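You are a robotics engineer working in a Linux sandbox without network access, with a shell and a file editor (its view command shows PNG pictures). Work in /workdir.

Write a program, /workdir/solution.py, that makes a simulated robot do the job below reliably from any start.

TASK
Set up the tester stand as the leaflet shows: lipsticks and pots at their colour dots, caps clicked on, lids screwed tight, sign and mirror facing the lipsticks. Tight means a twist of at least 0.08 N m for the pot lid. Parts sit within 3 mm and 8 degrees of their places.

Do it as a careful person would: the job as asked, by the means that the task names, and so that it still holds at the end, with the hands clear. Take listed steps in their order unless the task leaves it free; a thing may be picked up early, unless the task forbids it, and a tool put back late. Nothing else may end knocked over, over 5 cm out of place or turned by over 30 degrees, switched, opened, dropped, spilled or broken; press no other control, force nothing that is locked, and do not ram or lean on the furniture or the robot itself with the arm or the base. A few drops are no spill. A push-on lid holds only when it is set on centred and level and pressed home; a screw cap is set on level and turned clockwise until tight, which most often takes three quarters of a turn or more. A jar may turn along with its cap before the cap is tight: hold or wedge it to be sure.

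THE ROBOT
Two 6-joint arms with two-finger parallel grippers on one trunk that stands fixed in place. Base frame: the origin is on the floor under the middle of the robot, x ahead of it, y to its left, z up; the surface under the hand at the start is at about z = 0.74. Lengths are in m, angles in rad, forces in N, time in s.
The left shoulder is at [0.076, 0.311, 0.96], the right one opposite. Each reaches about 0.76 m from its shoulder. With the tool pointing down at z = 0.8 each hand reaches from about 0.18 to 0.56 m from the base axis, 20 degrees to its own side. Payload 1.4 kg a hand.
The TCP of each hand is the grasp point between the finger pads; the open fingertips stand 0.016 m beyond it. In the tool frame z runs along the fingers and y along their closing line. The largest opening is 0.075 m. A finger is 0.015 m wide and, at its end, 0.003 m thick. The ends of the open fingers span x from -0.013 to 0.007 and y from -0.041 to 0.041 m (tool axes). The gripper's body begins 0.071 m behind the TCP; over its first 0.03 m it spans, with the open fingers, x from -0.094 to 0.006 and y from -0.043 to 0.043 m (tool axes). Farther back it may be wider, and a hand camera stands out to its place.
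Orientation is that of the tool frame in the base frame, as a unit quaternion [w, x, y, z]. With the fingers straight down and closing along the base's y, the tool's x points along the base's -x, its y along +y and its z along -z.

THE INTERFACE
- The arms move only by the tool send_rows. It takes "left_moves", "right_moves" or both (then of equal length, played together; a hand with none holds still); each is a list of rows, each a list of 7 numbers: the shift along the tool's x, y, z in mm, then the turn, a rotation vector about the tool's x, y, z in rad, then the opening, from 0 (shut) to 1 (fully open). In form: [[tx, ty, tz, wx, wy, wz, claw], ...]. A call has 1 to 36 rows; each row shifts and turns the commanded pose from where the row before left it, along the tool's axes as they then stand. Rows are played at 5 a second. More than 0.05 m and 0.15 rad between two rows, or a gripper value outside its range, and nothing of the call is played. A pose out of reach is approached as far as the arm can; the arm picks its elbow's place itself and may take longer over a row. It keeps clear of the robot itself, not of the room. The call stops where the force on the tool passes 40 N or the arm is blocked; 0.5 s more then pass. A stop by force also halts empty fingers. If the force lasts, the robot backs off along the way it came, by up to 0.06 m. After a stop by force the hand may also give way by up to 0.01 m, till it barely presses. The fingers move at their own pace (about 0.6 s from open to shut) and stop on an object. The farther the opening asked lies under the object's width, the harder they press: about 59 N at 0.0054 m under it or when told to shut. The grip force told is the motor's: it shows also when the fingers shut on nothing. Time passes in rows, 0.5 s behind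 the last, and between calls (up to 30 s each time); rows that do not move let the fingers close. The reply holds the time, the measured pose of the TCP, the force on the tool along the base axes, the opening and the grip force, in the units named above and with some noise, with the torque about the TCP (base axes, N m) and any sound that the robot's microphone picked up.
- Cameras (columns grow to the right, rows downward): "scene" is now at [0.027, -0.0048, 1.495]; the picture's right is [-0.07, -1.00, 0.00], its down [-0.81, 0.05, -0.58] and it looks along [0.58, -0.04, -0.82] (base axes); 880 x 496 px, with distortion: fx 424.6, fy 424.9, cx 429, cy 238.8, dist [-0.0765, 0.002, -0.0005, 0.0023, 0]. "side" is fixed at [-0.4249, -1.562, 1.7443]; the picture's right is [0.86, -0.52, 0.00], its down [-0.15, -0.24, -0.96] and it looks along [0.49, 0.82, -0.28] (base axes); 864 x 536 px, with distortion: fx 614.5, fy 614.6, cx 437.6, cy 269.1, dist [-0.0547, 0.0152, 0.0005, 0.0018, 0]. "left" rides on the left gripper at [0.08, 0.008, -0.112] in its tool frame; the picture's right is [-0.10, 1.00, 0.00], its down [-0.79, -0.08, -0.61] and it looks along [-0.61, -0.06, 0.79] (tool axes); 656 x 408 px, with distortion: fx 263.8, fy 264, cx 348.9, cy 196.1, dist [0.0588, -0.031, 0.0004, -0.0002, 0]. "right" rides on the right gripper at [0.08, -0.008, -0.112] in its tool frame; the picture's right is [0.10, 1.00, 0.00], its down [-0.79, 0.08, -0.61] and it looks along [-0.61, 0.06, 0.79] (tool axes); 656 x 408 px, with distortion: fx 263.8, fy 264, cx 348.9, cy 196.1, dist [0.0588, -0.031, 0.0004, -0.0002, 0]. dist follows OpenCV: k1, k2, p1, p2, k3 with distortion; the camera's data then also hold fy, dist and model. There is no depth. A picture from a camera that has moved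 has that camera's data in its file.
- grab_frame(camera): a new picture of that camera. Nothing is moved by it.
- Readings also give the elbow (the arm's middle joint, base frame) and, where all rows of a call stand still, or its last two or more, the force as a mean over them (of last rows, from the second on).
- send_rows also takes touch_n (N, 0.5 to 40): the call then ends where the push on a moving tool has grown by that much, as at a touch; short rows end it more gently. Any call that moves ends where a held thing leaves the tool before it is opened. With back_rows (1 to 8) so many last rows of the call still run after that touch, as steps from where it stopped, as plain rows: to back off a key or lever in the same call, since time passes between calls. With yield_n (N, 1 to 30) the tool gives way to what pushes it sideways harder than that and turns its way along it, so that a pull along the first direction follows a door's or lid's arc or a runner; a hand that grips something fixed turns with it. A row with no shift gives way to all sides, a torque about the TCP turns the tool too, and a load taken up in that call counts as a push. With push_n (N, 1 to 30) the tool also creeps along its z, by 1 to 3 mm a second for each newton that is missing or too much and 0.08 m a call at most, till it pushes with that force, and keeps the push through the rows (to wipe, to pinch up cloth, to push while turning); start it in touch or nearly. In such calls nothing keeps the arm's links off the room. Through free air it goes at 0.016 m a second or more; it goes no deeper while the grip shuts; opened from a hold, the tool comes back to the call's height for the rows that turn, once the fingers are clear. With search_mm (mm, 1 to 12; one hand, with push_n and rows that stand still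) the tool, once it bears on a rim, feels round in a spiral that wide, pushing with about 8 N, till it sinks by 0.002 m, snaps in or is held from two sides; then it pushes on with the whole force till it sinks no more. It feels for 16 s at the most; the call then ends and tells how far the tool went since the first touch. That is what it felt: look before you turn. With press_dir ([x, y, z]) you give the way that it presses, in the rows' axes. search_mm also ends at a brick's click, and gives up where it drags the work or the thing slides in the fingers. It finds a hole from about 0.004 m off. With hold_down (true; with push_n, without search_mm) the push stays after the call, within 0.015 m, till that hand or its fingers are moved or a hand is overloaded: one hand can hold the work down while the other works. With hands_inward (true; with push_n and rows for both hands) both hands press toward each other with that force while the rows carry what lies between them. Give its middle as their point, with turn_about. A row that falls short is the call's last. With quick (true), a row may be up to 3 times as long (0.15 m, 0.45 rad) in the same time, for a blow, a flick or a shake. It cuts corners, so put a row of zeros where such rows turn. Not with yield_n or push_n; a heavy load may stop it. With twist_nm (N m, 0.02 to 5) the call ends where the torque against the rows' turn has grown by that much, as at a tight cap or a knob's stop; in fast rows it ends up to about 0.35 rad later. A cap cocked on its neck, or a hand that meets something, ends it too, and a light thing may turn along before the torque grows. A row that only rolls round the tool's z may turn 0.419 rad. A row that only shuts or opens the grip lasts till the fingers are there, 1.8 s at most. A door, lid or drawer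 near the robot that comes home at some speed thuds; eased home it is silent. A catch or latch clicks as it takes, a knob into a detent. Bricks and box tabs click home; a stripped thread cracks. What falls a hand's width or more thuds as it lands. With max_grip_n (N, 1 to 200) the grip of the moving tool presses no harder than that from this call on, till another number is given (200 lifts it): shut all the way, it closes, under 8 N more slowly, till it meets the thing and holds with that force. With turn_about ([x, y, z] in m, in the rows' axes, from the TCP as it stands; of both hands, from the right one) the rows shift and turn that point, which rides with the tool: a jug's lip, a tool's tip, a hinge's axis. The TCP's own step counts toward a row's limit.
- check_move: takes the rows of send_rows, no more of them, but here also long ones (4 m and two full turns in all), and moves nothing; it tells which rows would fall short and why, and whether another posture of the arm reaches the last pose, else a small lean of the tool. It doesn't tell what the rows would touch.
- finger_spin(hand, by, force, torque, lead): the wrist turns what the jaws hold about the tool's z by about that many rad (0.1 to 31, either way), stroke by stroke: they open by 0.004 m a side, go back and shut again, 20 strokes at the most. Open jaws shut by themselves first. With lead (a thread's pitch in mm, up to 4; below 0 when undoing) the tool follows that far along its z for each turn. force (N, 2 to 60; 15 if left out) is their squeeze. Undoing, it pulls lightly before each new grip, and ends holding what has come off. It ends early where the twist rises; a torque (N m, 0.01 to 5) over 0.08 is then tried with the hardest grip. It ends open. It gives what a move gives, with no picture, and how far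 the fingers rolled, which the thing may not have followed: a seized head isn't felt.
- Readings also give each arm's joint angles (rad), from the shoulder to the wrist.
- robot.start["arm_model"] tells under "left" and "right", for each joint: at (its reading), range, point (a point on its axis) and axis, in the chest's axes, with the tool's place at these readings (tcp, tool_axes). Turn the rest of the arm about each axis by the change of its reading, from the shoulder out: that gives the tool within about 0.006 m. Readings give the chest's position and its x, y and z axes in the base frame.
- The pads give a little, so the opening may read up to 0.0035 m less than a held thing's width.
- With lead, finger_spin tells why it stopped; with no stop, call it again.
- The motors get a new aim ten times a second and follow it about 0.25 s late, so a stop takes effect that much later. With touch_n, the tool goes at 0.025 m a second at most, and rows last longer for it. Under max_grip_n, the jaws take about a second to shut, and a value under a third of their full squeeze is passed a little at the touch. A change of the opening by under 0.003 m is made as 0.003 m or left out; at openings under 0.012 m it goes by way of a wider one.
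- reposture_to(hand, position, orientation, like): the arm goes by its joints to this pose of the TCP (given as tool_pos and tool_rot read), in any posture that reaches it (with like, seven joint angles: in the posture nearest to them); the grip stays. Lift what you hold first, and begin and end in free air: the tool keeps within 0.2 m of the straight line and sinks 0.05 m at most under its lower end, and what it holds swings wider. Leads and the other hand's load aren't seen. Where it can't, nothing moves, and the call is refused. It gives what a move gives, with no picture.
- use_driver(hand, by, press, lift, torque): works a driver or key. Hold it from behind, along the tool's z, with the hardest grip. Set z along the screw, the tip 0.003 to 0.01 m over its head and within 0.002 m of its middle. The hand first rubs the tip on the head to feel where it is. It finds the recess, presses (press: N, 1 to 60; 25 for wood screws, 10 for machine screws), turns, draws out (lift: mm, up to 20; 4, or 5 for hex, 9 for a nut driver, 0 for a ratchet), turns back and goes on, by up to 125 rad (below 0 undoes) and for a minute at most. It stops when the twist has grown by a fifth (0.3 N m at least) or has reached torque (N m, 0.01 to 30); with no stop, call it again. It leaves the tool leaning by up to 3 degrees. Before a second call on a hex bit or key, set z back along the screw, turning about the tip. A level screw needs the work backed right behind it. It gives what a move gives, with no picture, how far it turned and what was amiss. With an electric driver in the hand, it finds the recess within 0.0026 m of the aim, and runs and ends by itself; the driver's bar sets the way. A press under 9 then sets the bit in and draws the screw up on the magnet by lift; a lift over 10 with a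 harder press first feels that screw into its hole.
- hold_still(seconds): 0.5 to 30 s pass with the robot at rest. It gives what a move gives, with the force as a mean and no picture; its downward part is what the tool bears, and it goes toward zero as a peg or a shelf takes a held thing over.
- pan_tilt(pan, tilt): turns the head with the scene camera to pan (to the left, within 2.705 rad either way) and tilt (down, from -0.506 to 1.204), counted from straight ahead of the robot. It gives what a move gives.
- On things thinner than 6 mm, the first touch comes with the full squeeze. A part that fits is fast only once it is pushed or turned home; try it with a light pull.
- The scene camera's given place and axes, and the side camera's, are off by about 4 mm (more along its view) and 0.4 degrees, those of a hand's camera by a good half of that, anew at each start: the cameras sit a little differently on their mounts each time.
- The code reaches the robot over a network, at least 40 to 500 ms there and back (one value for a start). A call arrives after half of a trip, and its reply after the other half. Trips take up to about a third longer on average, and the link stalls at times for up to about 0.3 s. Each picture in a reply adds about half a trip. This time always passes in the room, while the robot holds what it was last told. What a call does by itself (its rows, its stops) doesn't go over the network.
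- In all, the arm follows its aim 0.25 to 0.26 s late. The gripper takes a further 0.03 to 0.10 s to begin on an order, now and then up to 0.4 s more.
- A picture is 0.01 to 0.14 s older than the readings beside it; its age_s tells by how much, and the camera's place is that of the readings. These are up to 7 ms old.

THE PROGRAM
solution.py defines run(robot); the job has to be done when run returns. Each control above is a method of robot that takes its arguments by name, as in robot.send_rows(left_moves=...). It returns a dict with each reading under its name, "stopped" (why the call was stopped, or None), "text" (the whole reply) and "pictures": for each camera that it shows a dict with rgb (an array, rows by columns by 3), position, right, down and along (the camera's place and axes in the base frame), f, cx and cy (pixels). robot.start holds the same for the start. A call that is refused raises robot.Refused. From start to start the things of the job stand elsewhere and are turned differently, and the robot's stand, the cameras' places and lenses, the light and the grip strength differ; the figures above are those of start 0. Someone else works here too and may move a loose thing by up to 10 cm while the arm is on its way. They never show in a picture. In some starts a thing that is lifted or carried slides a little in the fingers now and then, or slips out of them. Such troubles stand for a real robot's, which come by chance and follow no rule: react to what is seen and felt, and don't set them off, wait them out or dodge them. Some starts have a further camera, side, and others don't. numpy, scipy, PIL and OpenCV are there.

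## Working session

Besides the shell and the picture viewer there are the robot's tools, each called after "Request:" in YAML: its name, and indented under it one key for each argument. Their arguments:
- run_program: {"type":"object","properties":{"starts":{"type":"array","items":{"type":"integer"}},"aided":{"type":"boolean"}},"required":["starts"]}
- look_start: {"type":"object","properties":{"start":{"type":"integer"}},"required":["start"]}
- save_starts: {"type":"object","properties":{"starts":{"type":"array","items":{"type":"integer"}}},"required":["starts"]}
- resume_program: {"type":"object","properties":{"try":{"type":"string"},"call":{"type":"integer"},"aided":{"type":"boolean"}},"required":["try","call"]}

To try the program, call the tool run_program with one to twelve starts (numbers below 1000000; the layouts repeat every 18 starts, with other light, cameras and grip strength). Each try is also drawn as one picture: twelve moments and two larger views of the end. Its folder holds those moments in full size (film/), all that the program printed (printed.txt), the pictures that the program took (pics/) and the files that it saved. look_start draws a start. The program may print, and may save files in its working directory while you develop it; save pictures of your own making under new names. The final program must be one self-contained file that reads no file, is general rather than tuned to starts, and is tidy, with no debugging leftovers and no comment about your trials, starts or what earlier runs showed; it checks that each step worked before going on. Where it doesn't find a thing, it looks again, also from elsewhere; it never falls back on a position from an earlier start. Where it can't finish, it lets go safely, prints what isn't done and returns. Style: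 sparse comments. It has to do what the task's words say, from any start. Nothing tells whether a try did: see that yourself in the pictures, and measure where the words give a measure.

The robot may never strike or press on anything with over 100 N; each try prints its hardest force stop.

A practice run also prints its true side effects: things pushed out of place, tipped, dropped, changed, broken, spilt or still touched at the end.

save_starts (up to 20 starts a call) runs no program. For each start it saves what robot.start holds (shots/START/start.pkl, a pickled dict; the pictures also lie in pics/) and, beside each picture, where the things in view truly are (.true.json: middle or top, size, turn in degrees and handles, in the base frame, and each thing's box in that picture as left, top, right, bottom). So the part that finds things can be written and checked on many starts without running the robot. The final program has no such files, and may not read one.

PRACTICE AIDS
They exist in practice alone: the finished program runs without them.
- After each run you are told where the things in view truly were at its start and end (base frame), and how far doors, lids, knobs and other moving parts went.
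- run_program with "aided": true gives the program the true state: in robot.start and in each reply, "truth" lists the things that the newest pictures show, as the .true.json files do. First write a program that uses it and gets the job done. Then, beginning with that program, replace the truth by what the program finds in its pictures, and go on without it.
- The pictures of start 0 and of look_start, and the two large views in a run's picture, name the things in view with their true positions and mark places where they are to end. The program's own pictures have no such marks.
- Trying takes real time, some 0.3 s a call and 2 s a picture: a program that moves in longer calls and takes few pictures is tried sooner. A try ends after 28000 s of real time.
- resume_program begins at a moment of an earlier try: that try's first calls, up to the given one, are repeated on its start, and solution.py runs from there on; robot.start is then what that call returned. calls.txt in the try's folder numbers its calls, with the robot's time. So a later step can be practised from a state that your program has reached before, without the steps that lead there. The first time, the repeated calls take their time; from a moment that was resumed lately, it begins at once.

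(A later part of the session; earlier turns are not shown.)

```bash
cd /workdir; cat src/e_parts.py src/e_search.py src/f_space.py
```

```text
# ---------------------------------------------------------------- colours and shapes

PAINTS = {
    "red": [(150, 25, 35), (85, 24, 22)], "orange": [(200, 102, 45), (145, 75, 38)],
    "pink": [(195, 110, 150), (130, 68, 80)], "purple": [(82, 36, 98), (46, 24, 46)],
    "brown": [(100, 54, 34), (66, 42, 30)], "green": [(85, 122, 88)], "yellow": [(165, 145, 68)],
    "blue": [(75, 108, 148)], "gold": [(130, 90, 30), (75, 58, 25)],
    "copper": [(112, 70, 58), (70, 48, 46), (175, 125, 115), (42, 28, 26), (88, 54, 31), (138, 86, 58)],
    "swab": [(125, 120, 115), (200, 198, 195), (80, 75, 68)],
    "white": [(215, 218, 220)], "mat": [(80, 87, 94)], "wood": [(175, 155, 124)], "card": [(112, 98, 72)],
    "black": [(22, 22, 22), (44, 40, 35)], "rose": [(135, 95, 110)], "clear": [], "frost": [], "open": []}
PAINT = {name: i for i, name in enumerate(PAINTS)}


def paint_table():
    """For each paint and each colour of 32 x 32 x 32, how likely the colour shows that paint."""
    def features(rgb):
        r, g, b = np.log(np.asarray(rgb) + 12.0)
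        return (r - b) / 2 ** 0.5 + 1j * (r + b - 2 * g) / 6 ** 0.5, (r + g + b) / 3

    chroma, light = features(np.indices((32, 32, 32)).reshape(3, -1) * 8 + 3.5)
    table = np.zeros((len(PAINTS), len(light)), np.float32)
    for row, tones in zip(table, PAINTS.values()):
        for tone, level in map(features, tones):
            off = (chroma - tone) * np.exp(-1j * np.angle(tone))
            along, across = 0.05 + 0.2 * abs(tone), 0.035 + 0.07 * abs(tone)
            far = (off.real / along) ** 2 + (off.imag / across) ** 2 + ((light - level) / 0.4) ** 2
            row += np.exp(-far / 2) / (along * across) ** 0.5
    weight = np.where(np.arange(len(table)) < PAINT["white"], 0.2, 1)[:, None]
    weight[PAINT["swab"]] = 0.01
    return np.float32(table / (table * (1 - weight) + (table * weight).sum(0) + 0.3))


PAINT_TABLE = paint_table()


def likeness(paint, rgb):
    coarse = (rgb >> 3).astype(np.int32)
    return PAINT_TABLE[paint, coarse[..., 0] << 10 | coarse[..., 1] << 5 | coarse[..., 2]]


def tone(rgb):
    """Lightness and warmth of colours."""
    red, green, blue = np.moveaxis(rgb + np.float32(5), -1, 0)
    return np.log(green), (red - blue) / (red + blue)


def sheen(inside, outside):
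    """How much one tone looks like the other seen through clear plastic: greyer on wood, lighter elsewhere."""
    (light, warm), (light_out, warm_out) = inside, outside
    greyer = np.clip((warm_out - warm) / 0.06, -1, 1) * (light > light_out - 0.3)
    lighter = np.clip((light - light_out) / 0.14, -1, 1) * (warm < np.maximum(warm_out, 0) + 0.03)
    return np.where(warm_out > 0.1, greyer, lighter)


def seen_mean(values, free):
    return (values * free).sum(1) / (free.sum(1) + 2)


CIRCLE = np.array([(np.cos(a), np.sin(a)) for a in np.arange(48) * np.pi / 24])


def oblong(x, y):
    return np.array([(x, y), (-x, y), (-x, -y), (x, -y)], float)


class Shape:
    """Bodies that are each an outline swept along a profile of (scale, z in mm, paint from there on)."""

    def __init__(self, *bodies):
        self.bodies, seams, spots = [], [], []
        for outline, profile in bodies:
            scale, z = np.array([row[:2] for row in profile], float).T
            paints = [PAINT[row[2]] for row in profile[:-1]]
            self.bodies.append((outline, scale * MM, z * MM + np.arange(len(z)) * 1e-9))
            corner = np.dstack([outline * scale[:, None, None], np.tile(z[:, None], len(outline))]) * MM
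            onward = np.roll(corner, -1, 1)
            middle = (corner[1:] + corner[:-1] + onward[1:] + onward[:-1]) / 4
            normal = unit(np.cross(onward[1:] - corner[:-1], corner[1:] - onward[:-1]))
            flat = len(outline) == 4
            for i, j in np.ndindex(middle.shape[:2]):
                lines = [(corner[i, j], corner[i + 1, j], (i, j - 1))]
                if i and (flat or j % 3 == 0):
                    lines.append((corner[i, j], onward[i, j], (i - 1, j)))
                for a, b, other in lines:
                    sharp = normal[i, j] @ normal[other] < 0.8 or paints[i] != paints[other[0]]
                    faces = [np.r_[unit(middle[f] - (a + b) / 2), normal[f], paints[f[0]]] for f in ((i, j), other)]
                    count = int(min(norm(b - a) / (3.5 * MM) + 1, 14))
                    seams += [np.r_[a + (b - a) * (k + 0.5) / count, unit(b - a), sharp, *faces] for k in range(count)]
                if norm(corner[i + 1, j] - corner[i, j]) > 2.5 * MM and (flat or j % 4 == 0):
                    for s, t in itertools.product((0.2, 0.5, 0.8) if flat else (0.5,), (0.3, 0.7)):
                        low, high = corner[i:i + 2, j] * (1 - s) + onward[i:i + 2, j] * s
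                        spots.append(np.r_[low + (high - low) * t, normal[i, j], paints[i]])
        self.seams, self.spots = np.array(seams), np.array(spots)
        self.size = np.abs(self.seams[:, :3]).max(0) * (2, 2, 1)
        self.middle = self.size * EZ / 2
        self.round = all(len(outline) > 4 for outline, _ in bodies)
        self.hull = self.seams[ConvexHull(self.seams[:, :3]).vertices, :3]

    @functools.cache
    def sunk(self, depth):
        """The shape as it shows with its foot hidden this deep."""
        shape = copy.copy(self)
        shape.seams, shape.spots = self.seams[self.seams[:, 2] > depth], self.spots[self.spots[:, 2] > depth]
        return shape

    def shaded(self, points, eye):
        """Whether the shape itself lies between the points and the eye."""
        path = points[:, None] + unit(eye - points)[:, None] * (1.6 ** np.arange(9) * MM)[:, None]
        inside = False
        for outline, scale, z in self.bodies:
            out = norm(path[..., :2]) if len(outline) > 4 else (np.abs(path[..., :2]) / outline[0]).max(-1)
            inside |= (out < 0.97 * np.interp(path[..., 2], z, scale, 0, 0)).any(1)
        return inside

    def outline(self, eye):
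        """The edges that show from the eye, and the paint inside each (-1 for a mere crease)."""
        s = self.seams
        first, second = (np.einsum("ij,ij->i", eye - s[:, :3], s[:, k:k + 3]) > 0 for k in (10, 17))
        keep = (first ^ second) | (first & second & (s[:, 6] > 0))
        s, first, second = s[keep], first[keep], second[keep]
        inside = np.where(first[:, None], s[:, 7:14], s[:, 14:21])
        paint = np.where(first & second & (s[:, 13] == s[:, 20]), -1, inside[:, 6])
        inward = inside[:, :3] - 0.3 * inside[:, 3:6] * (first ^ second)[:, None]
        keep = ~self.shaded(s[:, :3], eye)
        return np.c_[s[:, :6], inward][keep], paint[keep].astype(int)

    @functools.cache
    def template(self, direction, distance):
        eye = self.middle + unit(np.array(direction, float)) * 1.3 ** distance
        edges, inner = self.outline(eye)
        painted = (inner >= 0) & (inner != PAINT["open"])
        edges, inner = edges[painted], inner[painted]
        spots = self.spots[(unit(eye - self.spots[:, :3]) * self.spots[:, 3:6]).sum(1) > 0.4]
        spots = spots[~self.shaded(spots[:, :3], eye) & (spots[:, 6] < PAINT["clear"])]
        spots, few = spots[::len(spots) // 24 + 1], slice(None, None, len(edges) // 56 + 1)
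        return edges[few], inner[few], spots[:, :3], spots[:, 6].astype(int)

    def match(self, view, R, centres, blur):
        """For the shape's middle at each of the centres: how well the view agrees, and the share of it in sight."""
        eye = (view.T[:3, 3] - centres.mean(0)) @ R
        if self.round:
            R, eye = R @ rot(heading(eye) * EZ), np.array([np.hypot(eye[0], eye[1]), 0, eye[2]])
        edges, inner, spots, paints = self.template(tuple(np.round(unit(eye) * 16)), round(np.log(norm(eye)) / 0.262))
        feet = centres - R @ self.middle
        gap = image_edges(view, edges, frame(feet.mean(0), R))[1] * (1.1 + blur * view.f[0] / norm(eye))
        uv = view.project(np.vstack([edges[:, :3], spots]) @ R.T + feet[:, None])
        uv, on = uv[:, :len(edges)], uv[:, len(edges):]
        free = sample(view.free, uv)
        score = seen_mean(self.rim(view, inner, uv, gap), free)
        if len(spots):
            score = 0.6 * score + 0.4 * seen_mean(likeness(paints, sample(view.rgb, on)), sample(view.free, on))
        return score, free.mean(1)

    def rim(self, view, paints, uv, gap):
        inside, outside = sample(view.rgb, uv + gap), sample(view.rgb, uv - gap)
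        contrast = np.minimum(norm(inside - np.float32(outside)) / 140, 0.35)
        return 0.65 * (likeness(paints, inside) - likeness(paints, outside)) + contrast

    def score(self, views, R, centres, blur=0.0):
        scores, shares = np.array([self.match(view, R, centres, blur) for view in views]).transpose(1, 0, 2)
        return (scores * shares).sum(0) / (shares.sum(0) + 0.1)

    def height(self, R):
        """How high the middle is when the shape rests on a level surface."""
        return ((self.middle - self.hull) @ R[2]).max()


class Clear(Shape):
    """A clear tube with a frosted top and a gold ring that shows through it."""

    def outline(self, eye):
        edges, paints = super().outline(eye)
        ring = round_edge((0, 0, 1.2), 9.3, 1, 16)
        keep = (paints != PAINT["open"]) | (edges[:, 2] < 1 * MM)
        return np.vstack([edges[keep], ring]), np.r_[paints[keep], [PAINT["gold"]] * len(ring)]

    def rim(self, view, paints, uv, gap):
        tones = [tone(sample(view.rgb, uv + k * gap)) for k in (-2, -0.7, 0, 0.7, 2)]
        warm = np.array([warmth for _, warmth in tones])
        ring = np.clip((warm[1:4].max(0) - (warm[0] + warm[4]) / 2) / 0.06 - 0.3, -0.3, 1)
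        return np.where(paints == PAINT["gold"], ring, sheen(tone(sample(view.rgb, uv + gap)), tone(sample(view.rgb, uv - gap))))


class Plate(Shape):
    """A plate with a coloured border whose lower edge is hidden in a slot."""

    def __init__(self, width, paint):
        super().__init__(slab(width, 4, 100, paint))
        self.spots = self.spots[:0]

    def outline(self, eye):
        edges, paints = super().outline(eye)
        keep = (edges[:, 2] > 1 * MM) | (np.abs(edges[:, 4]) > 0.9)
        return edges[keep], paints[keep]


def slab(x, y, z, paint):
    return oblong(x / 2, y / 2), [(0, 0, paint), (1, 0, paint), (1, z, paint), (0, z)]


def lipstick(shade):
    return Shape((CIRCLE, [(0, 0, shade), (7.8, 0, shade), (9.3, 1.5, shade), (9.3, 26.6, "gold"), (9.4, 29, shade),
                           (9.3, 30, "open"), (7.4, 30, "gold"), (7.4, 48, "open"), (5.7, 48, shade), (5.7, 60, shade),
                           (4.85, 64.5, shade), (2, 68, shade), (0, 68)]))


def pot(shade):
    return Shape(slab(35.6, 35.6, 27, shade), (CIRCLE, [(14.8, 27, shade), (13.6, 34.6, shade), (12.4, 35.6, "white"), (0, 35.6)]))


LID = Shape((CIRCLE, [(0, 0, "gold"), (17.4, 0, "gold"), (17.3, 12, "gold"), (15.8, 13.4, "gold"), (0, 13.4)]))
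CUP = Shape((CIRCLE, [(0, 0, "copper"), (16.5, 0, "copper"), (16.5, 50, "copper"), (11, 50, "open"),
                      (12, 62, "swab"), (13, 67, "swab"), (0, 69)]))
CAP = Clear((CIRCLE, [(0, 0, "open"), (10, 0, "open"), (10, 2.4, "clear"), (10, 43, "frost"), (0, 43)]))
SIGN, MIRROR = Plate(150, "rose"), Plate(80, "black")
MAT, BIN = Shape(slab(220, 250, 6, "mat")), Shape(slab(210, 280, 90, "card"))
LEAFLET, STAND = Shape(slab(420, 4, 300, "white")), Shape(slab(280, 150, 32, "white"))


# ---------------------------------------------------------------- finding things

RESTING, LEANING, PERCHED = range(3)


def lattice(reach, step, dimensions=2):
    line = np.arange(-round(reach / step), round(reach / step) + 1) * step
    return np.array([p + (0,) * (3 - dimensions) for p in itertools.product(line, repeat=dimensions)])


def posed(shape, centre, R):
    return frame(centre - R @ shape.middle, R)


def find_fixture(view, shape, around, reach, lean=0.0, turns=(0,)):
    """Pose of a large thing that stands on the table, about square to the robot."""
    centre, yaw = np.r_[around[:2], 0], -np.pi / 2
    for step, turns in ((0.008, turns), (0.004, (-0.02, 0, 0.02)), (0.002, (-0.01, 0, 0.01)), (0.001, (0,))):
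        options = []
        for turn in turns:
            R = rot((yaw + turn) * EZ) @ rot(-lean * EX)
            centres = lattice(reach, step) + (*centre[:2], TABLE + shape.height(R))
            scores = shape.score([view], R, centres, step / 2)
            options.append((scores.max(), centres[scores.argmax()], yaw + turn, R))
        score, centre, yaw, R = max(options, key=lambda option: option[0])
        reach = 2 * step
    return posed(shape, centre, R), score


def find_mats(view):
    floor = Floor(6 * MM)
    image = likeness(PAINT["mat"], sample(view.rgb, floor.pixels(view, TABLE)))
    guesses = [next(floor.best(image, framed(0.125, 0.11, 0.02), 0.15, [0], floor.xy[..., 1] * side < -0.08))
               for side in (-1, 1)]
    return [find_fixture(view, MAT, guess[1:3], 0.016, turns=(-0.08, -0.04, 0, 0.04, 0.08))[0] for guess in guesses]


def level(mats, points):
    """Height of the table or the mat under the points."""
    on = [(np.abs(apply(inv(mat), points)[..., :2]) < MAT.size[:2] / 2 + 2 * MM).all(-1) for mat in mats]
    return TABLE + MAT.size[2] * np.any(on, 0)


def clue_map(views, floor, paint, height):
    """Where, at this height over the table, the views agree on the paint."""
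    total, count = 0.3 * np.log(0.08), 0.3
    for view in views:
        uv = floor.pixels(view, TABLE + height)
        rgb, free = sample(view.rgb, uv), np.float32(sample(view.free, uv))
        image = likeness(PAINT[paint], rgb)
        if paint == "clear":
            share = cv2.GaussianBlur(free, (0, 0), 4) + 0.001
            around = [cv2.GaussianBlur(channel * free, (0, 0), 4) / share for channel in tone(rgb)]
            image = np.maximum(sheen(tone(rgb), around), 0)
        weight = cv2.GaussianBlur(free, (0, 0), 1.3) / (1 + (norm(floor.xy - view.T[:2, 3]) / (view.T[2, 3] - TABLE)) ** 4)
        total, count = total + weight * np.log(cv2.GaussianBlur(image * free, (0, 0), 1.3) + 0.08), count + weight
    return np.exp(total / count) - 0.08


def likely_spots(views, clue, obstacles, count, perched):
    """The likeliest places of a thing of one paint, at one of some heights, with a second paint close by."""
    (paint, heights, partner), floor = clue, Floor(4 * MM, x=(0.16, 0.8))
    heights = np.arange(0.01, 0.075, 0.012) if perched else heights
    score = np.array([clue_map(views, floor, paint, height) for height in heights])
    if partner:
        close = np.max([clue_map(views, floor, partner, height) for height in (0.02, *heights[2:])], 0)
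        score *= cv2.dilate(close, np.ones((11, 11))) + 0.02
    points = np.dstack([floor.xy, np.full(score.shape[1:], TABLE + 0.018)])
    for obstacle in obstacles:
        score *= distances(points, obstacle) > 0.003
    for _ in range(count):
        k, i, j = np.unravel_index(score.argmax(), score.shape)
        yield np.r_[floor.xy[i, j], TABLE + heights[k]]
        score[:, norm(floor.xy - floor.xy[i, j]) < 0.022] = 0


def best_views(views, point, count):
    around = point + lattice(0.02, 0.02)
    merit = [view.sees(around).mean() ** 2 * view.f[0] / (norm(point - view.T[:3, 3]) + 0.15)
             * ((point - view.T[:3, 3]) @ view.T[:3, 2] > 0.05) for view in views]
    return [views[i] for i in np.argsort(merit)[::-1][:count] if merit[i] > 0]


def attitude(bearing, tilt, spin=0.0):
    return rot(bearing * EZ) @ rot(tilt * EY) @ rot(spin * EZ)


def levelled(shape, R):
    """The attitude nearest to R in which the shape stands or lies flat."""
    ways = [R[:, 2], unit(EZ - R[2, 2] * R[:, 2])] if shape.round else R.T
    way = max((sign * way for way in ways for sign in (1, -1)), key=lambda way: way[2])
    return rot(unit(np.cross(way, EZ)) * np.arccos(min(way[2], 1))) @ R


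def climb(shape, views, mats, centre, R, step, freedom):
    """Improves the place and the attitude of a thing; its score pays a toll for its freedom."""
    def best(R, reach):
        centres = centre + lattice(reach, step, 2 + (freedom == PERCHED))
        centres[:, 2] = np.maximum(centres[:, 2] * (freedom == PERCHED), level(mats, centre) + shape.height(R))
        scores = shape.score(views, R, centres, step / 2)
        return scores.max(), centres[scores.argmax()], R

    score, centre, R = best(R, 2 * step)
    turns = (not shape.round or abs(R[2, 2]) < 0.9999, freedom > RESTING, freedom == PERCHED, freedom == PERCHED and not shape.round)
    for k, sign in itertools.product(np.flatnonzero(turns), (-1, 1)):
        across = unit(np.cross(EZ, R[:, 2]) + 1e-6 * EY)
        axis = (EZ, across, np.cross(across, R[:, 2]), R[:, 2])[k]
        for _ in range(4):
            option = best(rot(sign * axis * step * 50) @ R, step)
            if option[0] < score + 0.002:
                break
            score, centre, R = option
    return score - 0.04 * freedom - 0.06 * (freedom == PERCHED and R[2, 2] < -0.5 and not shape.round), centre, R, freedom


def search(shape, views, mats, centre, tilts, perched=False):
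    """The score and the pose of the shape near the centre: on the table with one of the tilts, or perched in any way."""
    views, options = best_views(views, centre, 5), []
    if not views:
        return 0.0, None
    for tilt in range(0, 181, 30) if perched else tilts:
        spins = [0] if shape.round else range(0, 90, 15) if tilt % 180 == 0 else (0, 30, 60) if perched else [0]
        for bearing, spin in itertools.product(range(0, 360, 30) if tilt % 180 else [0], spins):
            R = attitude(*np.radians((bearing, tilt, spin)))
            centres = centre + (lattice(0.015, 0.005, 3) if perched else lattice(0.02, 0.004 if tilt % 180 else 0.003))
            centres[:, 2] = np.maximum(centres[:, 2] * perched, level(mats, centres) + shape.height(R))
            scores = shape.score(views[:3], R, centres, 0.002)
            options.append((scores.max(), centres[scores.argmax()], R, PERCHED if perched else LEANING if tilt % 90 else RESTING))
    ranked = sorted(options[1:], key=lambda option: -option[0])
    options = [climb(shape, views, mats, centre, R, 0.002, freedom) for _, centre, R, freedom in options[:1] + ranked[:3 + 3 * perched]]
    _, centre, R, freedom = max(options, key=lambda option: option[0])
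    score, centre, R, _ = climb(shape, views, mats, centre, R, 0.001, freedom)
    detail = min(max(view.f[0] / norm(centre - view.T[:3, 3]) for view in views) / 850, 1)
    return score * detail ** (1 if isinstance(shape, Clear) else 0.5), posed(shape, centre, R)


def find_plate(shape, views, around, reach):
    centre, yaw = apply(around, shape.middle), heading(around[:3, 0])
    views = best_views(views, centre, 4)
    for step, turn in ((0.003, 0.06), (0.001, 0.02)):
        centres = centre + lattice(reach, step)
        scores = np.array([shape.score(views, rot((yaw + k * turn) * EZ), centres, step / 3) for k in (-1, 0, 1)])
        k, i = np.unravel_index(scores.argmax(), scores.shape)
        centre, yaw, reach = centres[i], yaw + (k - 1) * turn, step
    return scores.max(), posed(shape, centre, rot(yaw * EZ))


def find_held_plate(shape, view, prior, pinch):
    """A held plate is seen edge on: its lower near corner ends a dark strip, and its upper one begins a bluer strip."""
    end, light = np.sign(apply(inv(prior), view.T[:3, 3])[0]) * shape.size[0] / 2, np.log(smoothed(view) + 10)
    corners = np.array([(end, 0, 0), (end, 0, shape.size[2]), (end / 2, 0, shape.size[2])]) - pinch[:3, 3]
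    shifts, steps, options = np.arange(-16, 16, 0.4)[:, None] * MM * EX, np.array([1.5, 3, 6])[:, None, None], []
    for roll, turn in itertools.product(np.arange(-0.04, 0.041, 0.01), np.arange(-0.3, 0.3, 0.008)):
        T = prior @ pinch @ twist((0, 0, 0, roll, turn, 0))
        low, high, top = view.project(apply(T, corners[:, None] + shifts))
        down, along = unit(low - high) * steps, unit(top - high) * steps
        tip = (sample(light, low + down) - sample(light, low - down))[..., 1].mean(0)
        edge = (sample(light, high + along) - sample(light, high + down))[..., 2].mean(0)
        strip = ((high - low) * unit(top - high)).sum(1) > 15
        scores = strip * (tip + 0.7 * np.minimum(edge, 0.9)) - 4 * norm(shifts) - 0.3 * abs(turn) - abs(roll)
        options.append((scores.max(), T @ frame(shifts[scores.argmax()]) @ inv(pinch)))
    print("held plate", round(max(option[0] for option in options), 2))
    return max(options, key=lambda option: option[0])[1]


def fit_shape(shape, view, prior, axes, shift, turn, slope=(0, 0)):
    """The pose near the prior that the view shows, and its score. Shift and turn tell how freely the shape may
    move along and about the axes; as it moves, it rises by the slope."""
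    shifts = np.array(list(itertools.product(*(np.arange(-8, 8.1) * MM if s > 0.0015 else [0] for s in shift)))) @ axes.T
    shifts[:, 2] += shifts[:, :2] @ slope
    freest, centre, options = np.argmax(turn), apply(prior, shape.middle), []
    for angle in np.arange(-3, 4) * 0.05 if turn[freest] > 0.02 else [0]:
        R = rot(axes[:, freest] * angle) @ prior[:3, :3]
        scores = shape.score([view], R, centre + shifts) - 5 * norm(shifts) - 0.3 * abs(angle)
        options.append((scores.max(), posed(shape, centre + shifts[scores.argmax()], R)))
    T = max(options, key=lambda option: option[0])[1]
    if isinstance(shape, Clear):
        return T, shape.score([view], T[:3, :3], apply(T, shape.middle[None]))[0]
    edges, paints = shape.outline(apply(inv(T), view.T[:3, 3]))
    edges = np.c_[edges, paints][view.sees(apply(T, edges[:, :3])) & (paints >= 0)]
    if len(edges) < 10:
        return prior, 0.0
    edges[:, :3] -= shape.middle
    ways = np.kron(np.eye(2), prior[:3, :3].T @ axes)
    stiffness = ways @ firmness(np.r_[shift, turn]) @ ways.T + np.diag([0] * 5 + [1e8 * shape.round])
    middle = frame(shape.middle)
    T = fit_edges([(view, edges)], T @ middle, prior @ middle, stiffness, (2.5, 2, 1.5, 1.5))[0] @ inv(middle)
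    return T, shape.score([view], T[:3, :3], apply(T, shape.middle[None]), 0.0005)[0]
# ---------------------------------------------------------------- free space

def solid(T, size, cylinder=False):
    """An obstacle that stands on the origin of T."""
    return inv(T @ frame(size[2] / 2 * EZ)), np.array(size) / 2, cylinder


def block(low, high, T=np.eye(4)):
    low, high = np.array(low), np.array(high)
    return solid(T @ frame(np.r_[(low + high)[:2] / 2, low[2]]), high - low)


def distances(points, obstacle):
    back, half, cylinder = obstacle
    p = np.abs(apply(back, points))
    if cylinder:
        p = np.stack([np.hypot(p[..., 0], p[..., 1]), 0 * p[..., 0], p[..., 2]], -1)
    return norm(np.maximum(p - half, 0)) + np.minimum((p - half).max(-1), 0)


def close_to(points, obstacles, reach):
    low, high = points.min(0), points.max(0)
    middle, radius = (low + high) / 2, norm(high - low) / 2 + reach
    return [(back, half, cylinder) for back, half, cylinder in obstacles
            if (np.abs(back[:3, :3] @ middle + back[:3, 3]) < half + radius).all()]


def clearance(points, obstacles, enough=0.03):
    return min([enough] + [distances(points, obstacle).min() for obstacle in close_to(points, obstacles, enough)])


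@functools.lru_cache(32)
def hand_points(opening):
    """Points on the surface of the fingers, the gripper's body and the camera, in the tool frame."""
    points = []
    for z in np.array([16, 10, 3, -4, -12, -20, -28, -37, -47, -56]) * MM:
        back, thick = (np.interp(-z, -FINGER[:, 0], FINGER[:, i]) for i in (1, 2))
        for x in np.linspace(back, FINGER_FRONT, int((FINGER_FRONT - back) / 0.011) + 2):
            points += [(x, side * (opening / 2 + y), z) for side in (-1, 1) for y in (0, thick)]
    points += itertools.product(np.linspace(-0.094, 0.006, 8), np.linspace(-0.046, 0.046, 8), (-0.06,))
    points += itertools.product(np.linspace(-0.096, 0.008, 6), (-0.05, 0, 0.05), (-0.075, -0.095))
    points += itertools.product((-0.096, -0.07, -0.015), (-0.025, 0, 0.025), (-0.115, -0.15))
    points += itertools.product((0.07, 0.087, 0.104), (-0.02, 0, 0.02), (-0.104, -0.136))
    points += [(x, 0, -0.118) for x in (0.01, 0.03, 0.05)]
    return np.array(points)


# the wrist's motors, which do not roll with the tool
WRIST_POINTS = np.array(list(itertools.product((-0.135, -0.1, -0.044, -0.015), (-0.028, 0.028), (-0.138, -0.195))))
ROBOT_PLATE = block((-0.2, -0.44, 0.83), (0.17, 0.44, 0.9))


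def screened(points, eye, obstacles):
    """For each point, whether an obstacle stands between it and the eye."""
    rays = points[:, None] + (eye - points)[:, None] * np.linspace(0.02, 0.95, 28)[:, None]
    return np.any([np.zeros(len(points))] + [(distances(rays, obstacle) < 0).any(1) for obstacle in close_to(rays.reshape(-1, 3), obstacles, 0)], 0)
```

```bash
cd /workdir; cat src/g_kinds.py src/h_cell.py
```

```text
# ---------------------------------------------------------------- the parts and their places

class Kind:
    """A sort of part. Holds are pairs of height and width in mm; only the first serves to seat it."""

    def __init__(self, name, shape, hand, holds, squeeze, lean, clue=None, tilts=None, count=1):
        self.name, self.shape, self.hand, self.holds, self.squeeze = name, shape, hand, holds, squeeze
        self.lean, self.clue, self.tilts, self.count = lean, clue, tilts, count


POTS = [Kind(shade + " pot", pot(shade), "right", [(23, 35.6), (12, 35.6), (34, 29)], 30, 30, (shade, [0.025], None), (0, 90, 180))
        for shade in ("green", "yellow", "blue")]
LIDS = Kind("lid", LID, "right", [(10, 34.6), (4, 34.6), (0.5, 34.6)], 20, 0, ("gold", [0.016], None), (0, 90), 3)
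SWAB_CUP = Kind("swab cup", CUP, "right", [(36, 32.8), (26, 32.8), (44, 32.8), (13, 32.8)], 30, 30, ("copper", [0.027], None),
                (0, 50, 90))
LIPSTICKS = [Kind(shade + " lipstick", lipstick(shade), "left", [(23, 18.6), (15, 18.6), (39, 14.6)], 20, 30,
                  ("gold", [0.013, 0.042], shade), (0, 30, 60, 90))
             for shade in ("red", "orange", "pink", "purple", "brown")]
CAPS = Kind("cap", CAP, "left", [(28, 20), (20, 20), (35, 20)], 14, 20, ("clear", [0.017, 0.049], None), (0, 90, 180), 5)
THE_MIRROR = Kind("mirror", MIRROR, "right", [], 8, 30)
THE_SIGN = Kind("sign", SIGN, "left", [], 8, 30)
KINDS = [THE_MIRROR, THE_SIGN, *POTS, SWAB_CUP, LIDS, *(LIPSTICKS[i] for i in (0, 2, 3, 1, 4)), CAPS]
LEAST_SCORE = 0.3
# what is fixed on the mats, in their own frames: the plates' holders and the lipsticks' hoops
HOLDERS = {THE_SIGN: (0, (0, 0.089, 0.006)), THE_MIRROR: (1, (0.044, 0.089, 0.006))}
HOOPS = np.array([(25, -36, 6), (-25, -36, 6), (75, -96, 6), (0, -96, 6), (-75, -96, 6)]) * MM


def kinds_for(arm):
    return [kind for kind in KINDS if kind.hand == arm.name]


class Seat:
    """A place in the stand's frame, with the height at which a part's foot first meets it."""

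    def __init__(self, kind, x, y, floor, rim, beneath=None):
        self.kind, self.beneath = kind, beneath
        self.T, self.depth = frame(np.array([x, y, floor]) * MM), (rim - floor) * MM

    def reach(self, grasp):
        """How deep the part goes in before the fingers have to let go."""
        return self.depth if self.beneath else min(self.depth, grasp.height - 9 * MM)


HOLE_FLOOR, SLOT_FLOOR = 10, 20
POT_SEATS = [Seat(kind, x, POCKET_Y, DECK, POCKET_TOP) for kind, x in zip(POTS, POCKETS)]
LIPSTICK_SEATS = [Seat(kind, x, HOLE_Y, HOLE_FLOOR, STEP_TOP) for kind, x in zip(LIPSTICKS, HOLES)]
STEPS = [POT_SEATS,
         [Seat(LIDS, x, POCKET_Y, DECK + 28.6, DECK + 35.6, seat) for x, seat in zip(POCKETS, POT_SEATS)],
         [Seat(SWAB_CUP, RING, POCKET_Y, DECK, POCKET_TOP)],
         LIPSTICK_SEATS,
         [Seat(CAPS, x, HOLE_Y, HOLE_FLOOR + 30, HOLE_FLOOR + 68, seat) for x, seat in zip(HOLES, LIPSTICK_SEATS)],
         [Seat(THE_MIRROR, 86, SLOT_Y, SLOT_FLOOR, RAIL_TOP)],
         [Seat(THE_SIGN, -48, SLOT_Y, SLOT_FLOOR, RAIL_TOP)]]
SPARE_SLOT = Seat(THE_MIRROR, -20, SLOT_Y, SLOT_FLOOR, RAIL_TOP)


class Part:
    def __init__(self, kind, T, seat=None):
        self.kind, self.shape, self.T, self.seat = kind, kind.shape, T, seat

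    def middle(self):
        return apply(self.T, self.shape.middle)

    def core(self):
        return apply(self.T, np.outer((0.1, 0.3, 0.5, 0.7, 0.9), self.shape.size * EZ))

    def flipped(self):
        return self.T @ frame(self.shape.size * EZ, rot(np.pi * EX))

    def settle(self, seats, stand):
        """Takes the part as seated if it sits straight in one of the seats."""
        for seat in seats if self.kind is not CAPS else ():
            off = inv(stand @ seat.T) @ self.T
            if norm((apply(off, self.shape.middle) - self.shape.middle) * (1, 1, 0.45 if seat.beneath else 1)) < 0.004 and off[2, 2] > 0.985:
                self.T, self.seat = stand @ seat.T, seat

    def solid(self):
        return solid(self.T, np.maximum(self.shape.size, (0, 0.01, 0)), self.shape.round)

    def hide(self, view):
        view.hide(apply(self.T, self.shape.hull), 1)


class Table:
    """What is known of the things on the table."""

    def __init__(self, stand):
        self.stand, self.parts, self.failures, self.handy, self.margin = stand, [], [], {}, 2 * MM

    def see_fixtures(self, view):
        self.mats = find_mats(view)
        bins = [find_fixture(view, BIN, apply(mat, np.array([x, -0.035, 0])), 0.008)[0]
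                for mat, x in zip(self.mats, (-0.241, 0.241))]
        self.leaflet = find_fixture(view, LEAFLET, (self.mats[0] + self.mats[1])[:2, 3] / 2 + (0.24, 0), 0.07,
                                    np.radians(30), (-0.08, -0.04, 0, 0.04, 0.08))[0]
        self.fixed = [ROBOT_PLATE, block((-0.21, 0, 0), (0.21, 0.1, 0.3), self.leaflet)]
        self.fixed += [solid(T, BIN.size + (0.004, 0.004, 0.004)) for T in bins]
        self.fixed += [solid(self.mats[0] @ frame(at), (0.029, 0.029, 0.008), True) for at in HOOPS]
        self.fixed += [solid(self.holder(kind), (0.8 * kind.shape.size[0], 0.02, 0.012)) for kind in HOLDERS]

    def place_stand(self, T):
        T = flattened(T)
        for part in self.parts:
            if part.seat:
                part.T = T @ inv(self.stand) @ part.T
        self.stand = T

    def obstacles(self, *without):
        boxes = [block(low, high, self.stand) for low, high in STAND_OUTLINE]
        return self.fixed + boxes + [part.solid() for part in self.parts if part not in without]

    def loose(self, kind):
        return [part for part in self.parts if part.kind is kind and part.seat in (None, SPARE_SLOT)]

    def sitter(self, seat):
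        return next((part for part in self.parts if part.seat is seat), None)

    def missing(self, kind):
        return kind.count - sum(part.kind is kind for part in self.parts)

    def holder(self, kind):
        mat, at = HOLDERS[kind]
        return self.mats[mat] @ frame(at)

    def failed_at(self, T, turn=0.4):
        """How often a try has failed with the tool near this pose."""
        return sum(norm((T - F)[:3, 3]) < 0.035 and norm(rotvec(T[:3, :3].T @ F[:3, :3])) <= turn for F in self.failures)

    def on_stand(self, part):
        return (np.abs(apply(inv(self.stand), part.middle())[:2]) < STAND.size[:2] / 2).all()

    def blocked(self, seat, part):
        """Whether a loose part other than this one lies where the seat's part belongs."""
        room = Part(seat.kind, self.stand @ seat.T).solid()
        return any(distances(other.core(), room).min() < other.shape.size[1] / 2 + 0.003
                   for other in self.parts if not other.seat and other is not part)

    def candidates(self, views, kind, perched):
        """Scores and poses of what may be parts of this kind; those where a try has failed count for less."""
        if kind is CAPS:
            views = [self.without_glare(view, perched) for view in views]
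        obstacles = self.fixed if perched else self.obstacles()
        found = [search(kind.shape, views, self.mats, spot, kind.tilts, perched)
                 for spot in likely_spots(views, kind.clue, obstacles, 3 * self.missing(kind) + 1, perched)]
        if perched: print("perched", kind.name, [(round(score, 2), T is not None and apply(T, kind.shape.middle).round(3)) for score, T in found])
        return [(score * 0.8 ** self.failed_at(T, np.pi), T) for score, T in found if score > LEAST_SCORE
                and (perched or clearance(Part(kind, T).core()[1:], obstacles) > 0.002)]

    def identify(self, views, kinds, seats=()):
        """Finds the loose parts of these kinds anew, the clear cases first. A part for one of the seats may have
        fallen into it, or be perched on something."""
        def note(part):
            self.parts.append(part)
            for view in views if part.kind is not THE_SIGN else ():
                part.hide(view)

        keep_views(views)
        views, before, self.parts = [view.copy() for view in views], self.parts, []
        for part in before:
            if part.seat or part.kind not in kinds:
                note(part)
        for strict, kind in itertools.product((True, False), kinds):
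            astray = [seat for seat in seats if seat.kind is kind and not strict]
            for seat in astray:
                if kind is not CAPS and self.missing(kind) and self.seated(seat, views):
                    note(Part(kind, self.stand @ seat.T, seat))
            if self.missing(kind) <= 0 or strict and kind is CAPS:
                continue
            if kind in HOLDERS:
                places = [self.holder(kind)] + [part.T for part in before if part.kind is kind]
                found = [pair for T in places if (pair := find_plate(kind.shape, views, T, 0.012))[0] > LEAST_SCORE]
            else:
                found = [pair for pair in self.candidates(views, kind, False) if pair[0] > 0.45 * strict]
                if astray and (kind is not CAPS or all(score < LEAST_SCORE for score, _ in found)):
                    found += self.candidates(views, kind, True)
            for score, T in sorted(found, key=lambda pair: -pair[0]):
                part = Part(kind, T)
                part.settle([seat for seat in astray if not self.sitter(seat)], self.stand)
                if self.missing(kind) and (part.seat or clearance(part.core()[1:], [other.solid() for other in self.parts]) > 0.002):
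                    print("found", kind.name, round(score, 2), part.middle(), T[:3, 2].round(2), bool(part.seat))
                    note(part)

    def without_glare(self, view, keep_stand):
        """The view without what a clear cap could be mistaken for."""
        view = view.copy()
        for at in HOOPS:
            view.hide(apply(self.mats[0], round_edge(at / MM + 7 * EZ, 14, 1, 12)[:, :3]), 1)
        if not keep_stand:
            view.hide(apply(self.stand, STAND.hull), 1)
        view.hide(apply(self.leaflet, LEAFLET.hull), 1)
        for part in self.parts:
            part.hide(view)
        return view

    def seated(self, seat, views):
        """Whether the right part shows in the seat, and no better askew; a plate has to show in the first view."""
        part = Part(seat.kind, self.stand @ seat.T)
        if seat.kind in HOLDERS:
            score = find_plate(part.shape.sunk(seat.depth), views[:1], part.T, 0.006)[0]
            print("seated", seat.kind.name, round(score, 2))
            return score > 0.33
        centre, R = part.middle(), part.T[:3, :3]
        views = best_views([self.unhidden(view, part) for view in views], centre, 3)
        if not views:
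            return False
        score = part.shape.score(views, R, centre[None], 0.0005)[0]
        for step in (0.002, 0.001):
            askew, centre, R, _ = climb(part.shape, views, self.mats, centre, R, step, PERCHED)
        print("seated", seat.kind.name, round(score, 2), round(askew + 0.08, 2), ((centre - part.middle()) * 1e3).round(), R[:2, 2].round(2))
        return score > max(0.34, askew)

    def around(self, part):
        """The obstacles other than the part and what it sits on or bears."""
        return self.obstacles(*(other for other in self.parts if norm((other.middle() - part.middle())[:2]) < 0.008))

    def in_sight(self, part, eye):
        points = apply(part.T, part.shape.middle + np.outer((-0.3, 0, 0.3, 0.45), part.shape.size * EZ))
        return 1 - screened(points, eye, self.around(part)).mean()

    def unhidden(self, view, part):
        """The view without what stands before the part."""
        view, eye, reach = view.copy(), view.T[:3, 3], norm(part.shape.size) / 2 + 0.02
        across = unit(np.cross(part.middle() - eye, view.T[:3, 1]))
        points = part.middle() + lattice(reach, reach / 16)[:, :2] @ (across, unit(np.cross(part.middle() - eye, across)))
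        radius = int(view.f[0] * reach / 16 / norm(part.middle() - eye)) + 1
        for u, v in view.project(points)[screened(points, eye, self.around(part))].astype(int).tolist():
            cv2.circle(view.free, (u, v), radius, 0, -1)
        return view

    def freedom(self, part):
        R, middle = part.T[:3, :3], part.middle()
        if middle[2] - part.shape.height(R) > level(self.mats, middle) + 0.004:
            return PERCHED
        return LEANING if norm(rotvec(levelled(part.shape, R) @ R.T)) > 0.12 else RESTING

    def spot(self, part, views):
        """Finds the part anew near where it was. A single view may only confirm its pose."""
        views, shape = [self.unhidden(view, part) for view in views], part.shape
        if part.kind in HOLDERS:
            score, T = find_plate(shape, views, part.T, 0.012)
            print("spot plate", round(score, 2), (T - part.T)[:3, 3])
        else:
            centre, freedom = part.middle(), self.freedom(part)
            R = part.T[:3, :3] if freedom else levelled(shape, part.T[:3, :3])
            for step in (0.003, 0.002, 0.001):
                score, centre, R, _ = climb(shape, views, self.mats, centre, R, step, freedom)
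            T, other = posed(shape, centre, R), search(shape, views, self.mats, centre, part.kind.tilts)
            if len(views) == 1 and (freedom == PERCHED or other[0] > score + 0.04 or norm(centre - part.middle()) > 0.006):
                return False
            if len(views) > 1 and (freedom == PERCHED or max(score, other[0]) < 0.4):
                other = max(other, search(shape, views, self.mats, centre, (), True), key=lambda found: found[0])
            print("spot", len(views), part.kind.name, round(score, 2), round(other[0], 2), (centre - part.middle()) * 1e3, freedom)
            score, T = other if other[0] > score + 0.04 else (score, T)
        if score < LEAST_SCORE * (1.1 if len(views) == 1 else 0.7):
            return False
        # which face of a lid is the open one does not show
        part.T = Part(LIDS, T).flipped() if part.kind is LIDS and T[:3, 2] @ part.T[:3, 2] < 0 else T
        return True

    def sharpen(self, part, view):
        """Fits the part's edges where enough of it shows; tells whether it seems to be there still."""
        view = self.unhidden(view, part)
        shown = part.shape.match(view, part.T[:3, :3], part.middle()[None], 0)[1][0]
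        lean = 0.05 if self.freedom(part) else 0.008
        ray = unit(part.middle() - view.T[:3, 3])
        slope = np.clip(0.25 * ray[:2] / max(-ray[2], 0.1), -1.5, 1.5)
        T, score = fit_shape(part.shape, view, part.T, np.eye(3), (0.004, 0.004, 0.001), (lean, lean, 0.1), slope)
        print("sharpen", round(score, 2), round(shown, 2), (apply(T, part.shape.middle) - part.middle()) * 1e3)
        if shown > 0.35 and score > 0.7 * LEAST_SCORE:
            sunk = level(self.mats, part.middle()) - apply(T, part.shape.hull)[:, 2].min()
            part.T = shifted(T, max(sunk - 1 * MM, 0) * EZ)
        return shown < 0.35 or score > 0.45 * LEAST_SCORE


# ---------------------------------------------------------------- moving and looking

SAFE = TABLE + 0.135
LOOSE = (0.05, 0.05, 0.05, 0.2, 0.2, 0.2)
# azimuth from the arm's own direction, tilt, roll (degrees), distance, place along the stand
SIGHTS = ((0, 10, 0, 0.16, 0), (0, 10, 55, 0.13, 0.05), (25, 25, -40, 0.13, -0.05), (-25, 25, -70, 0.13, 0.04),
          (0, 35, 20, 0.17, -0.03))
# place ahead of the mat's middle and outward from it, azimuth
SURVEY = ((-0.24, 0, 0), (-0.1, 0.04, 25), (-0.08, -0.08, -20), (0.02, -0.07, 20), (0.03, 0.06, -25))
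ALONG_STAND = ((-0.1, -20), (-0.04, 20), (0.04, -20), (0.1, 20))
# further places, ahead of the robot and toward the arm's side
OUTSKIRTS = ((0.26, 0.45), (0.22, 0.17), (0.26, -0.03), (0.36, -0.22), (0.48, -0.02), (0.6, 0.02), (0.72, 0.15), (0.72, 0.35))


class Cell:
    """The robot, moving over the table and looking at it."""

    def __init__(self, robot):
        self.robot = robot
        self.arms = {name: Arm(robot, name) for name in ("left", "right")}
        self.active, self.table, self.attempt, self.head = None, None, None, np.eye(4)
        self.stands, self.sightings = [], {arm: [] for arm in self.arms.values()}
        self.rolls = {arm: itertools.cycle((0, 0.8, -0.8)) for arm in self.arms.values()}

    def outline(self, arm):
        points = hand_points(arm.opening)
        return np.vstack([points, apply(arm.hold, arm.held.shape.hull)]) if arm.held else points

    def raised(self, arm, T, height):
        """Joints for T lifted until hand and load are this high."""
        for _ in range(2):
            q = arm.nearest(shifted(T, max(0, height - apply(T, self.outline(arm))[:, 2].min()) * EZ))
            T = arm.model(q, 0)
        return q

    def route(self, arm, T):
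        """Joint targets for the lowest way to T that passes well over everything."""
        goal = arm.nearest(T)
        obstacles, points = self.table.obstacles(arm.held) if self.table else [], self.outline(arm)
        options = []
        for height in TABLE + np.array([0.06, 0.085, 0.11, 0.135, 0.17] if self.table else [0.17]):
            up, over = self.raised(arm, arm.pose(), height), self.raised(arm, T, height)
            count = int(np.abs(over - up).max() / 0.25) + 1
            across = [self.raised(arm, arm.model(up + (over - up) * i / count, 0), height) for i in range(1, count)]
            way = [up, *across, over]
            gap = min(clearance(apply(arm.model(a + (b - a) * t, 0), points), obstacles, 0.018)
                      for a, b in zip(way, way[1:]) for t in (0, 0.25, 0.5, 0.75, 1))
            options.append((gap, way))
            if gap >= 0.018:
                break
        path = [arm.q]
        for q in max(options, key=lambda option: option[0])[1] + [goal]:
            if np.abs(q - path[-1]).max() > 0.012:
                path.append(q)
        return path[1:-1] + [goal]

    def travel(self, arm, T):
        if self.active not in (None, arm):
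            self.park(self.active)
        self.active = arm
        if arm.calls > 8:
            arm.anchor()
        stopped = arm.drive(self.route(arm, T), FAST)
        if stopped:
            raise Setback("the arm was stopped on its way: " + stopped)

    def park(self, arm):
        self.active = arm
        self.travel(arm, frame((0.24, -0.52 * arm.side, 0.97), pointing(-0.8 * arm.side, 0.1)))
        self.active = None

    def overview(self):
        if self.active:
            self.park(self.active)
        view = View(self.robot.grab_frame(camera="scene")["pictures"]["scene"])
        view.T = self.head @ view.T
        return view

    def locate_stand(self):
        for pan, tilt in ((-0.08, 1.0), (0.1, 1.1), (-0.25, 0.9)):
            if pan != -0.08 or not self.table:
                self.robot.pan_tilt(pan=pan, tilt=tilt)
            view = self.overview()
            T = find_stand(view)
            if T is None:
                continue
            if not self.table:
                self.head = flattened(T) @ inv(T)
                view.T = self.head @ view.T
                self.table = Table(flattened(T))
            self.table.place_stand(T)
            self.table.see_fixtures(view)
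            return view
        raise Setback("the stand is not to be seen")

    def facing(self, arm, target, azimuth=0.0, tilt=0.0, roll=0.0, distance=0.13):
        """A reachable pose from which the hand camera sees the target clear of the fingers."""
        radial = heading(target - arm.base)
        for more in np.radians([*range(0, 50, 5), *range(-5, -35, -5)]):
            R = pointing(radial + azimuth, tilt + more, roll)
            T = frame(target - R[:, 2] * distance, R)
            T = shifted(T, max(0, SAFE - apply(T, self.outline(arm))[:, 2].min()) * EZ)
            q = arm.joints(T)
            if q is not None and min(arm.room(q), arm.room(np.r_[q[:5], 0]),
                                     clearance(apply(T, self.outline(arm)), self.table.obstacles())) > 0.015:
                return T
        return None

    def look_round(self, arm, part, views):
        """Adds two clear views of the part from sides that differ from those of the views at hand."""
        poses = [self.facing(arm, part.middle(), azimuth, tilt, roll, 0.1)
                 for azimuth, tilt, roll in itertools.product((-0.5, 0, 0.5), (0, 0.5), (-1.5, -0.7, 0, 0.7, 1.5))]
        eyes = [(T, (T @ arm.mount)[:3, 3]) for T in poses if T is not None]

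        def merit(eye):
            ray = unit(eye - part.middle())
            novelty = min(norm(ray - unit(view.T[:3, 3] - part.middle())) for view in views)
            return 2 * self.table.in_sight(part, eye) + min(novelty, 0.7) + 0.5 * ray[2]

        for _ in range(2 * bool(eyes)):
            self.travel(arm, max(eyes, key=lambda pair: merit(pair[1]))[0])
            views = views + [arm.look()]
        return views

    def sight_fingers(self, arm):
        self.travel(arm, frame((0.3, -0.25 * arm.side, 0.93), pointing(0, -0.15)))
        view = arm.look()
        seen, H, share = fit_fingers(view)
        if share > 0.6:
            self.sightings[arm].append(sighting(None, view, seen, H, (2e-4, 2e-4, 2e-4, 5e-3, 5e-3, 5e-3)))

    def sight_stand(self, arm, sights):
        """Looks at the stand from several sides and calibrates the arm on it."""
        stand, sightings, seen_count = self.table.stand, self.sightings[arm], 0
        self.stands.append(stand)
        for azimuth, tilt, roll, distance, along in sights:
            T = self.facing(arm, apply(stand, np.array([along, 0, 0.03])), *np.radians((azimuth, tilt, roll)), distance)
            if T is None:
                continue
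            self.travel(arm, T)
            view = arm.look()
            for slide in (24, 55) if len(sightings) > 2 else (55,):
                seen, H, share = fit_stand(view, stand, LOOSE, slide)
                if share > 0.6:
                    sightings.append(sighting(len(self.stands) - 1, view, seen, H, (3e-4,) * 3 + (1e-3,) * 3))
                    misfit = calibrate(arm, sightings, self.stands)
                    print(arm.name, round(share, 2), (untwist(inv(stand) @ seen) * 1e3).round(1), misfit.round(0))
                    seen_count += misfit[-1] < 15
                    break
        return seen_count

    def scan(self, arm, sights):
        """Views of these places, with the hand rolled differently from one scan to the next."""
        roll, views = next(self.rolls[arm]), []
        arm.opening = OPEN
        for k, (x, y, azimuth) in enumerate(sights):
            T = self.facing(arm, np.array([x, y, TABLE + 0.01]), np.radians(azimuth) * arm.side, roll=roll * (-1) ** k, distance=0.15)
            if T is not None:
                self.travel(arm, T)
                views.append(arm.look())
        return views

    def survey(self, arm, sights=()):
        """Views of the arm's side of the table, and of further places."""
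        x, y = self.table.mats[arm.side > 0][:2, 3]
        return self.scan(arm, [(x + ahead, y - outward * arm.side, azimuth) for ahead, outward, azimuth in SURVEY] + list(sights))

    def aligned(self, views):
        """The views, moved so that they agree on the stand."""
        seen = {}
        for view in views:
            with contextlib.suppress(Setback):
                seen[view] = self.see_stand(view)
        for view, stand in seen.items():
            view.T = self.table.stand @ inv(stand) @ view.T
        return views

    def see_stand(self, view):
        """The stand's pose in this view's own terms."""
        view = view.copy()
        for part in self.table.parts:
            if (part.T[:3, 3] - view.T[:3, 3]) @ view.T[:3, 2] > 0.02:
                part.hide(view)
        for slide in (0, 12):
            T, _, share = fit_stand(view, self.table.stand, (0.004, 0.004, 0.002, 0.005, 0.005, 0.02), slide)
            if share > 0.55:
                print("stand", round(share, 2), (untwist(inv(self.table.stand) @ T) * 1e3).round(1))
                self.table.place_stand(T)
                return T
        raise Setback("the stand is not where it was")
```

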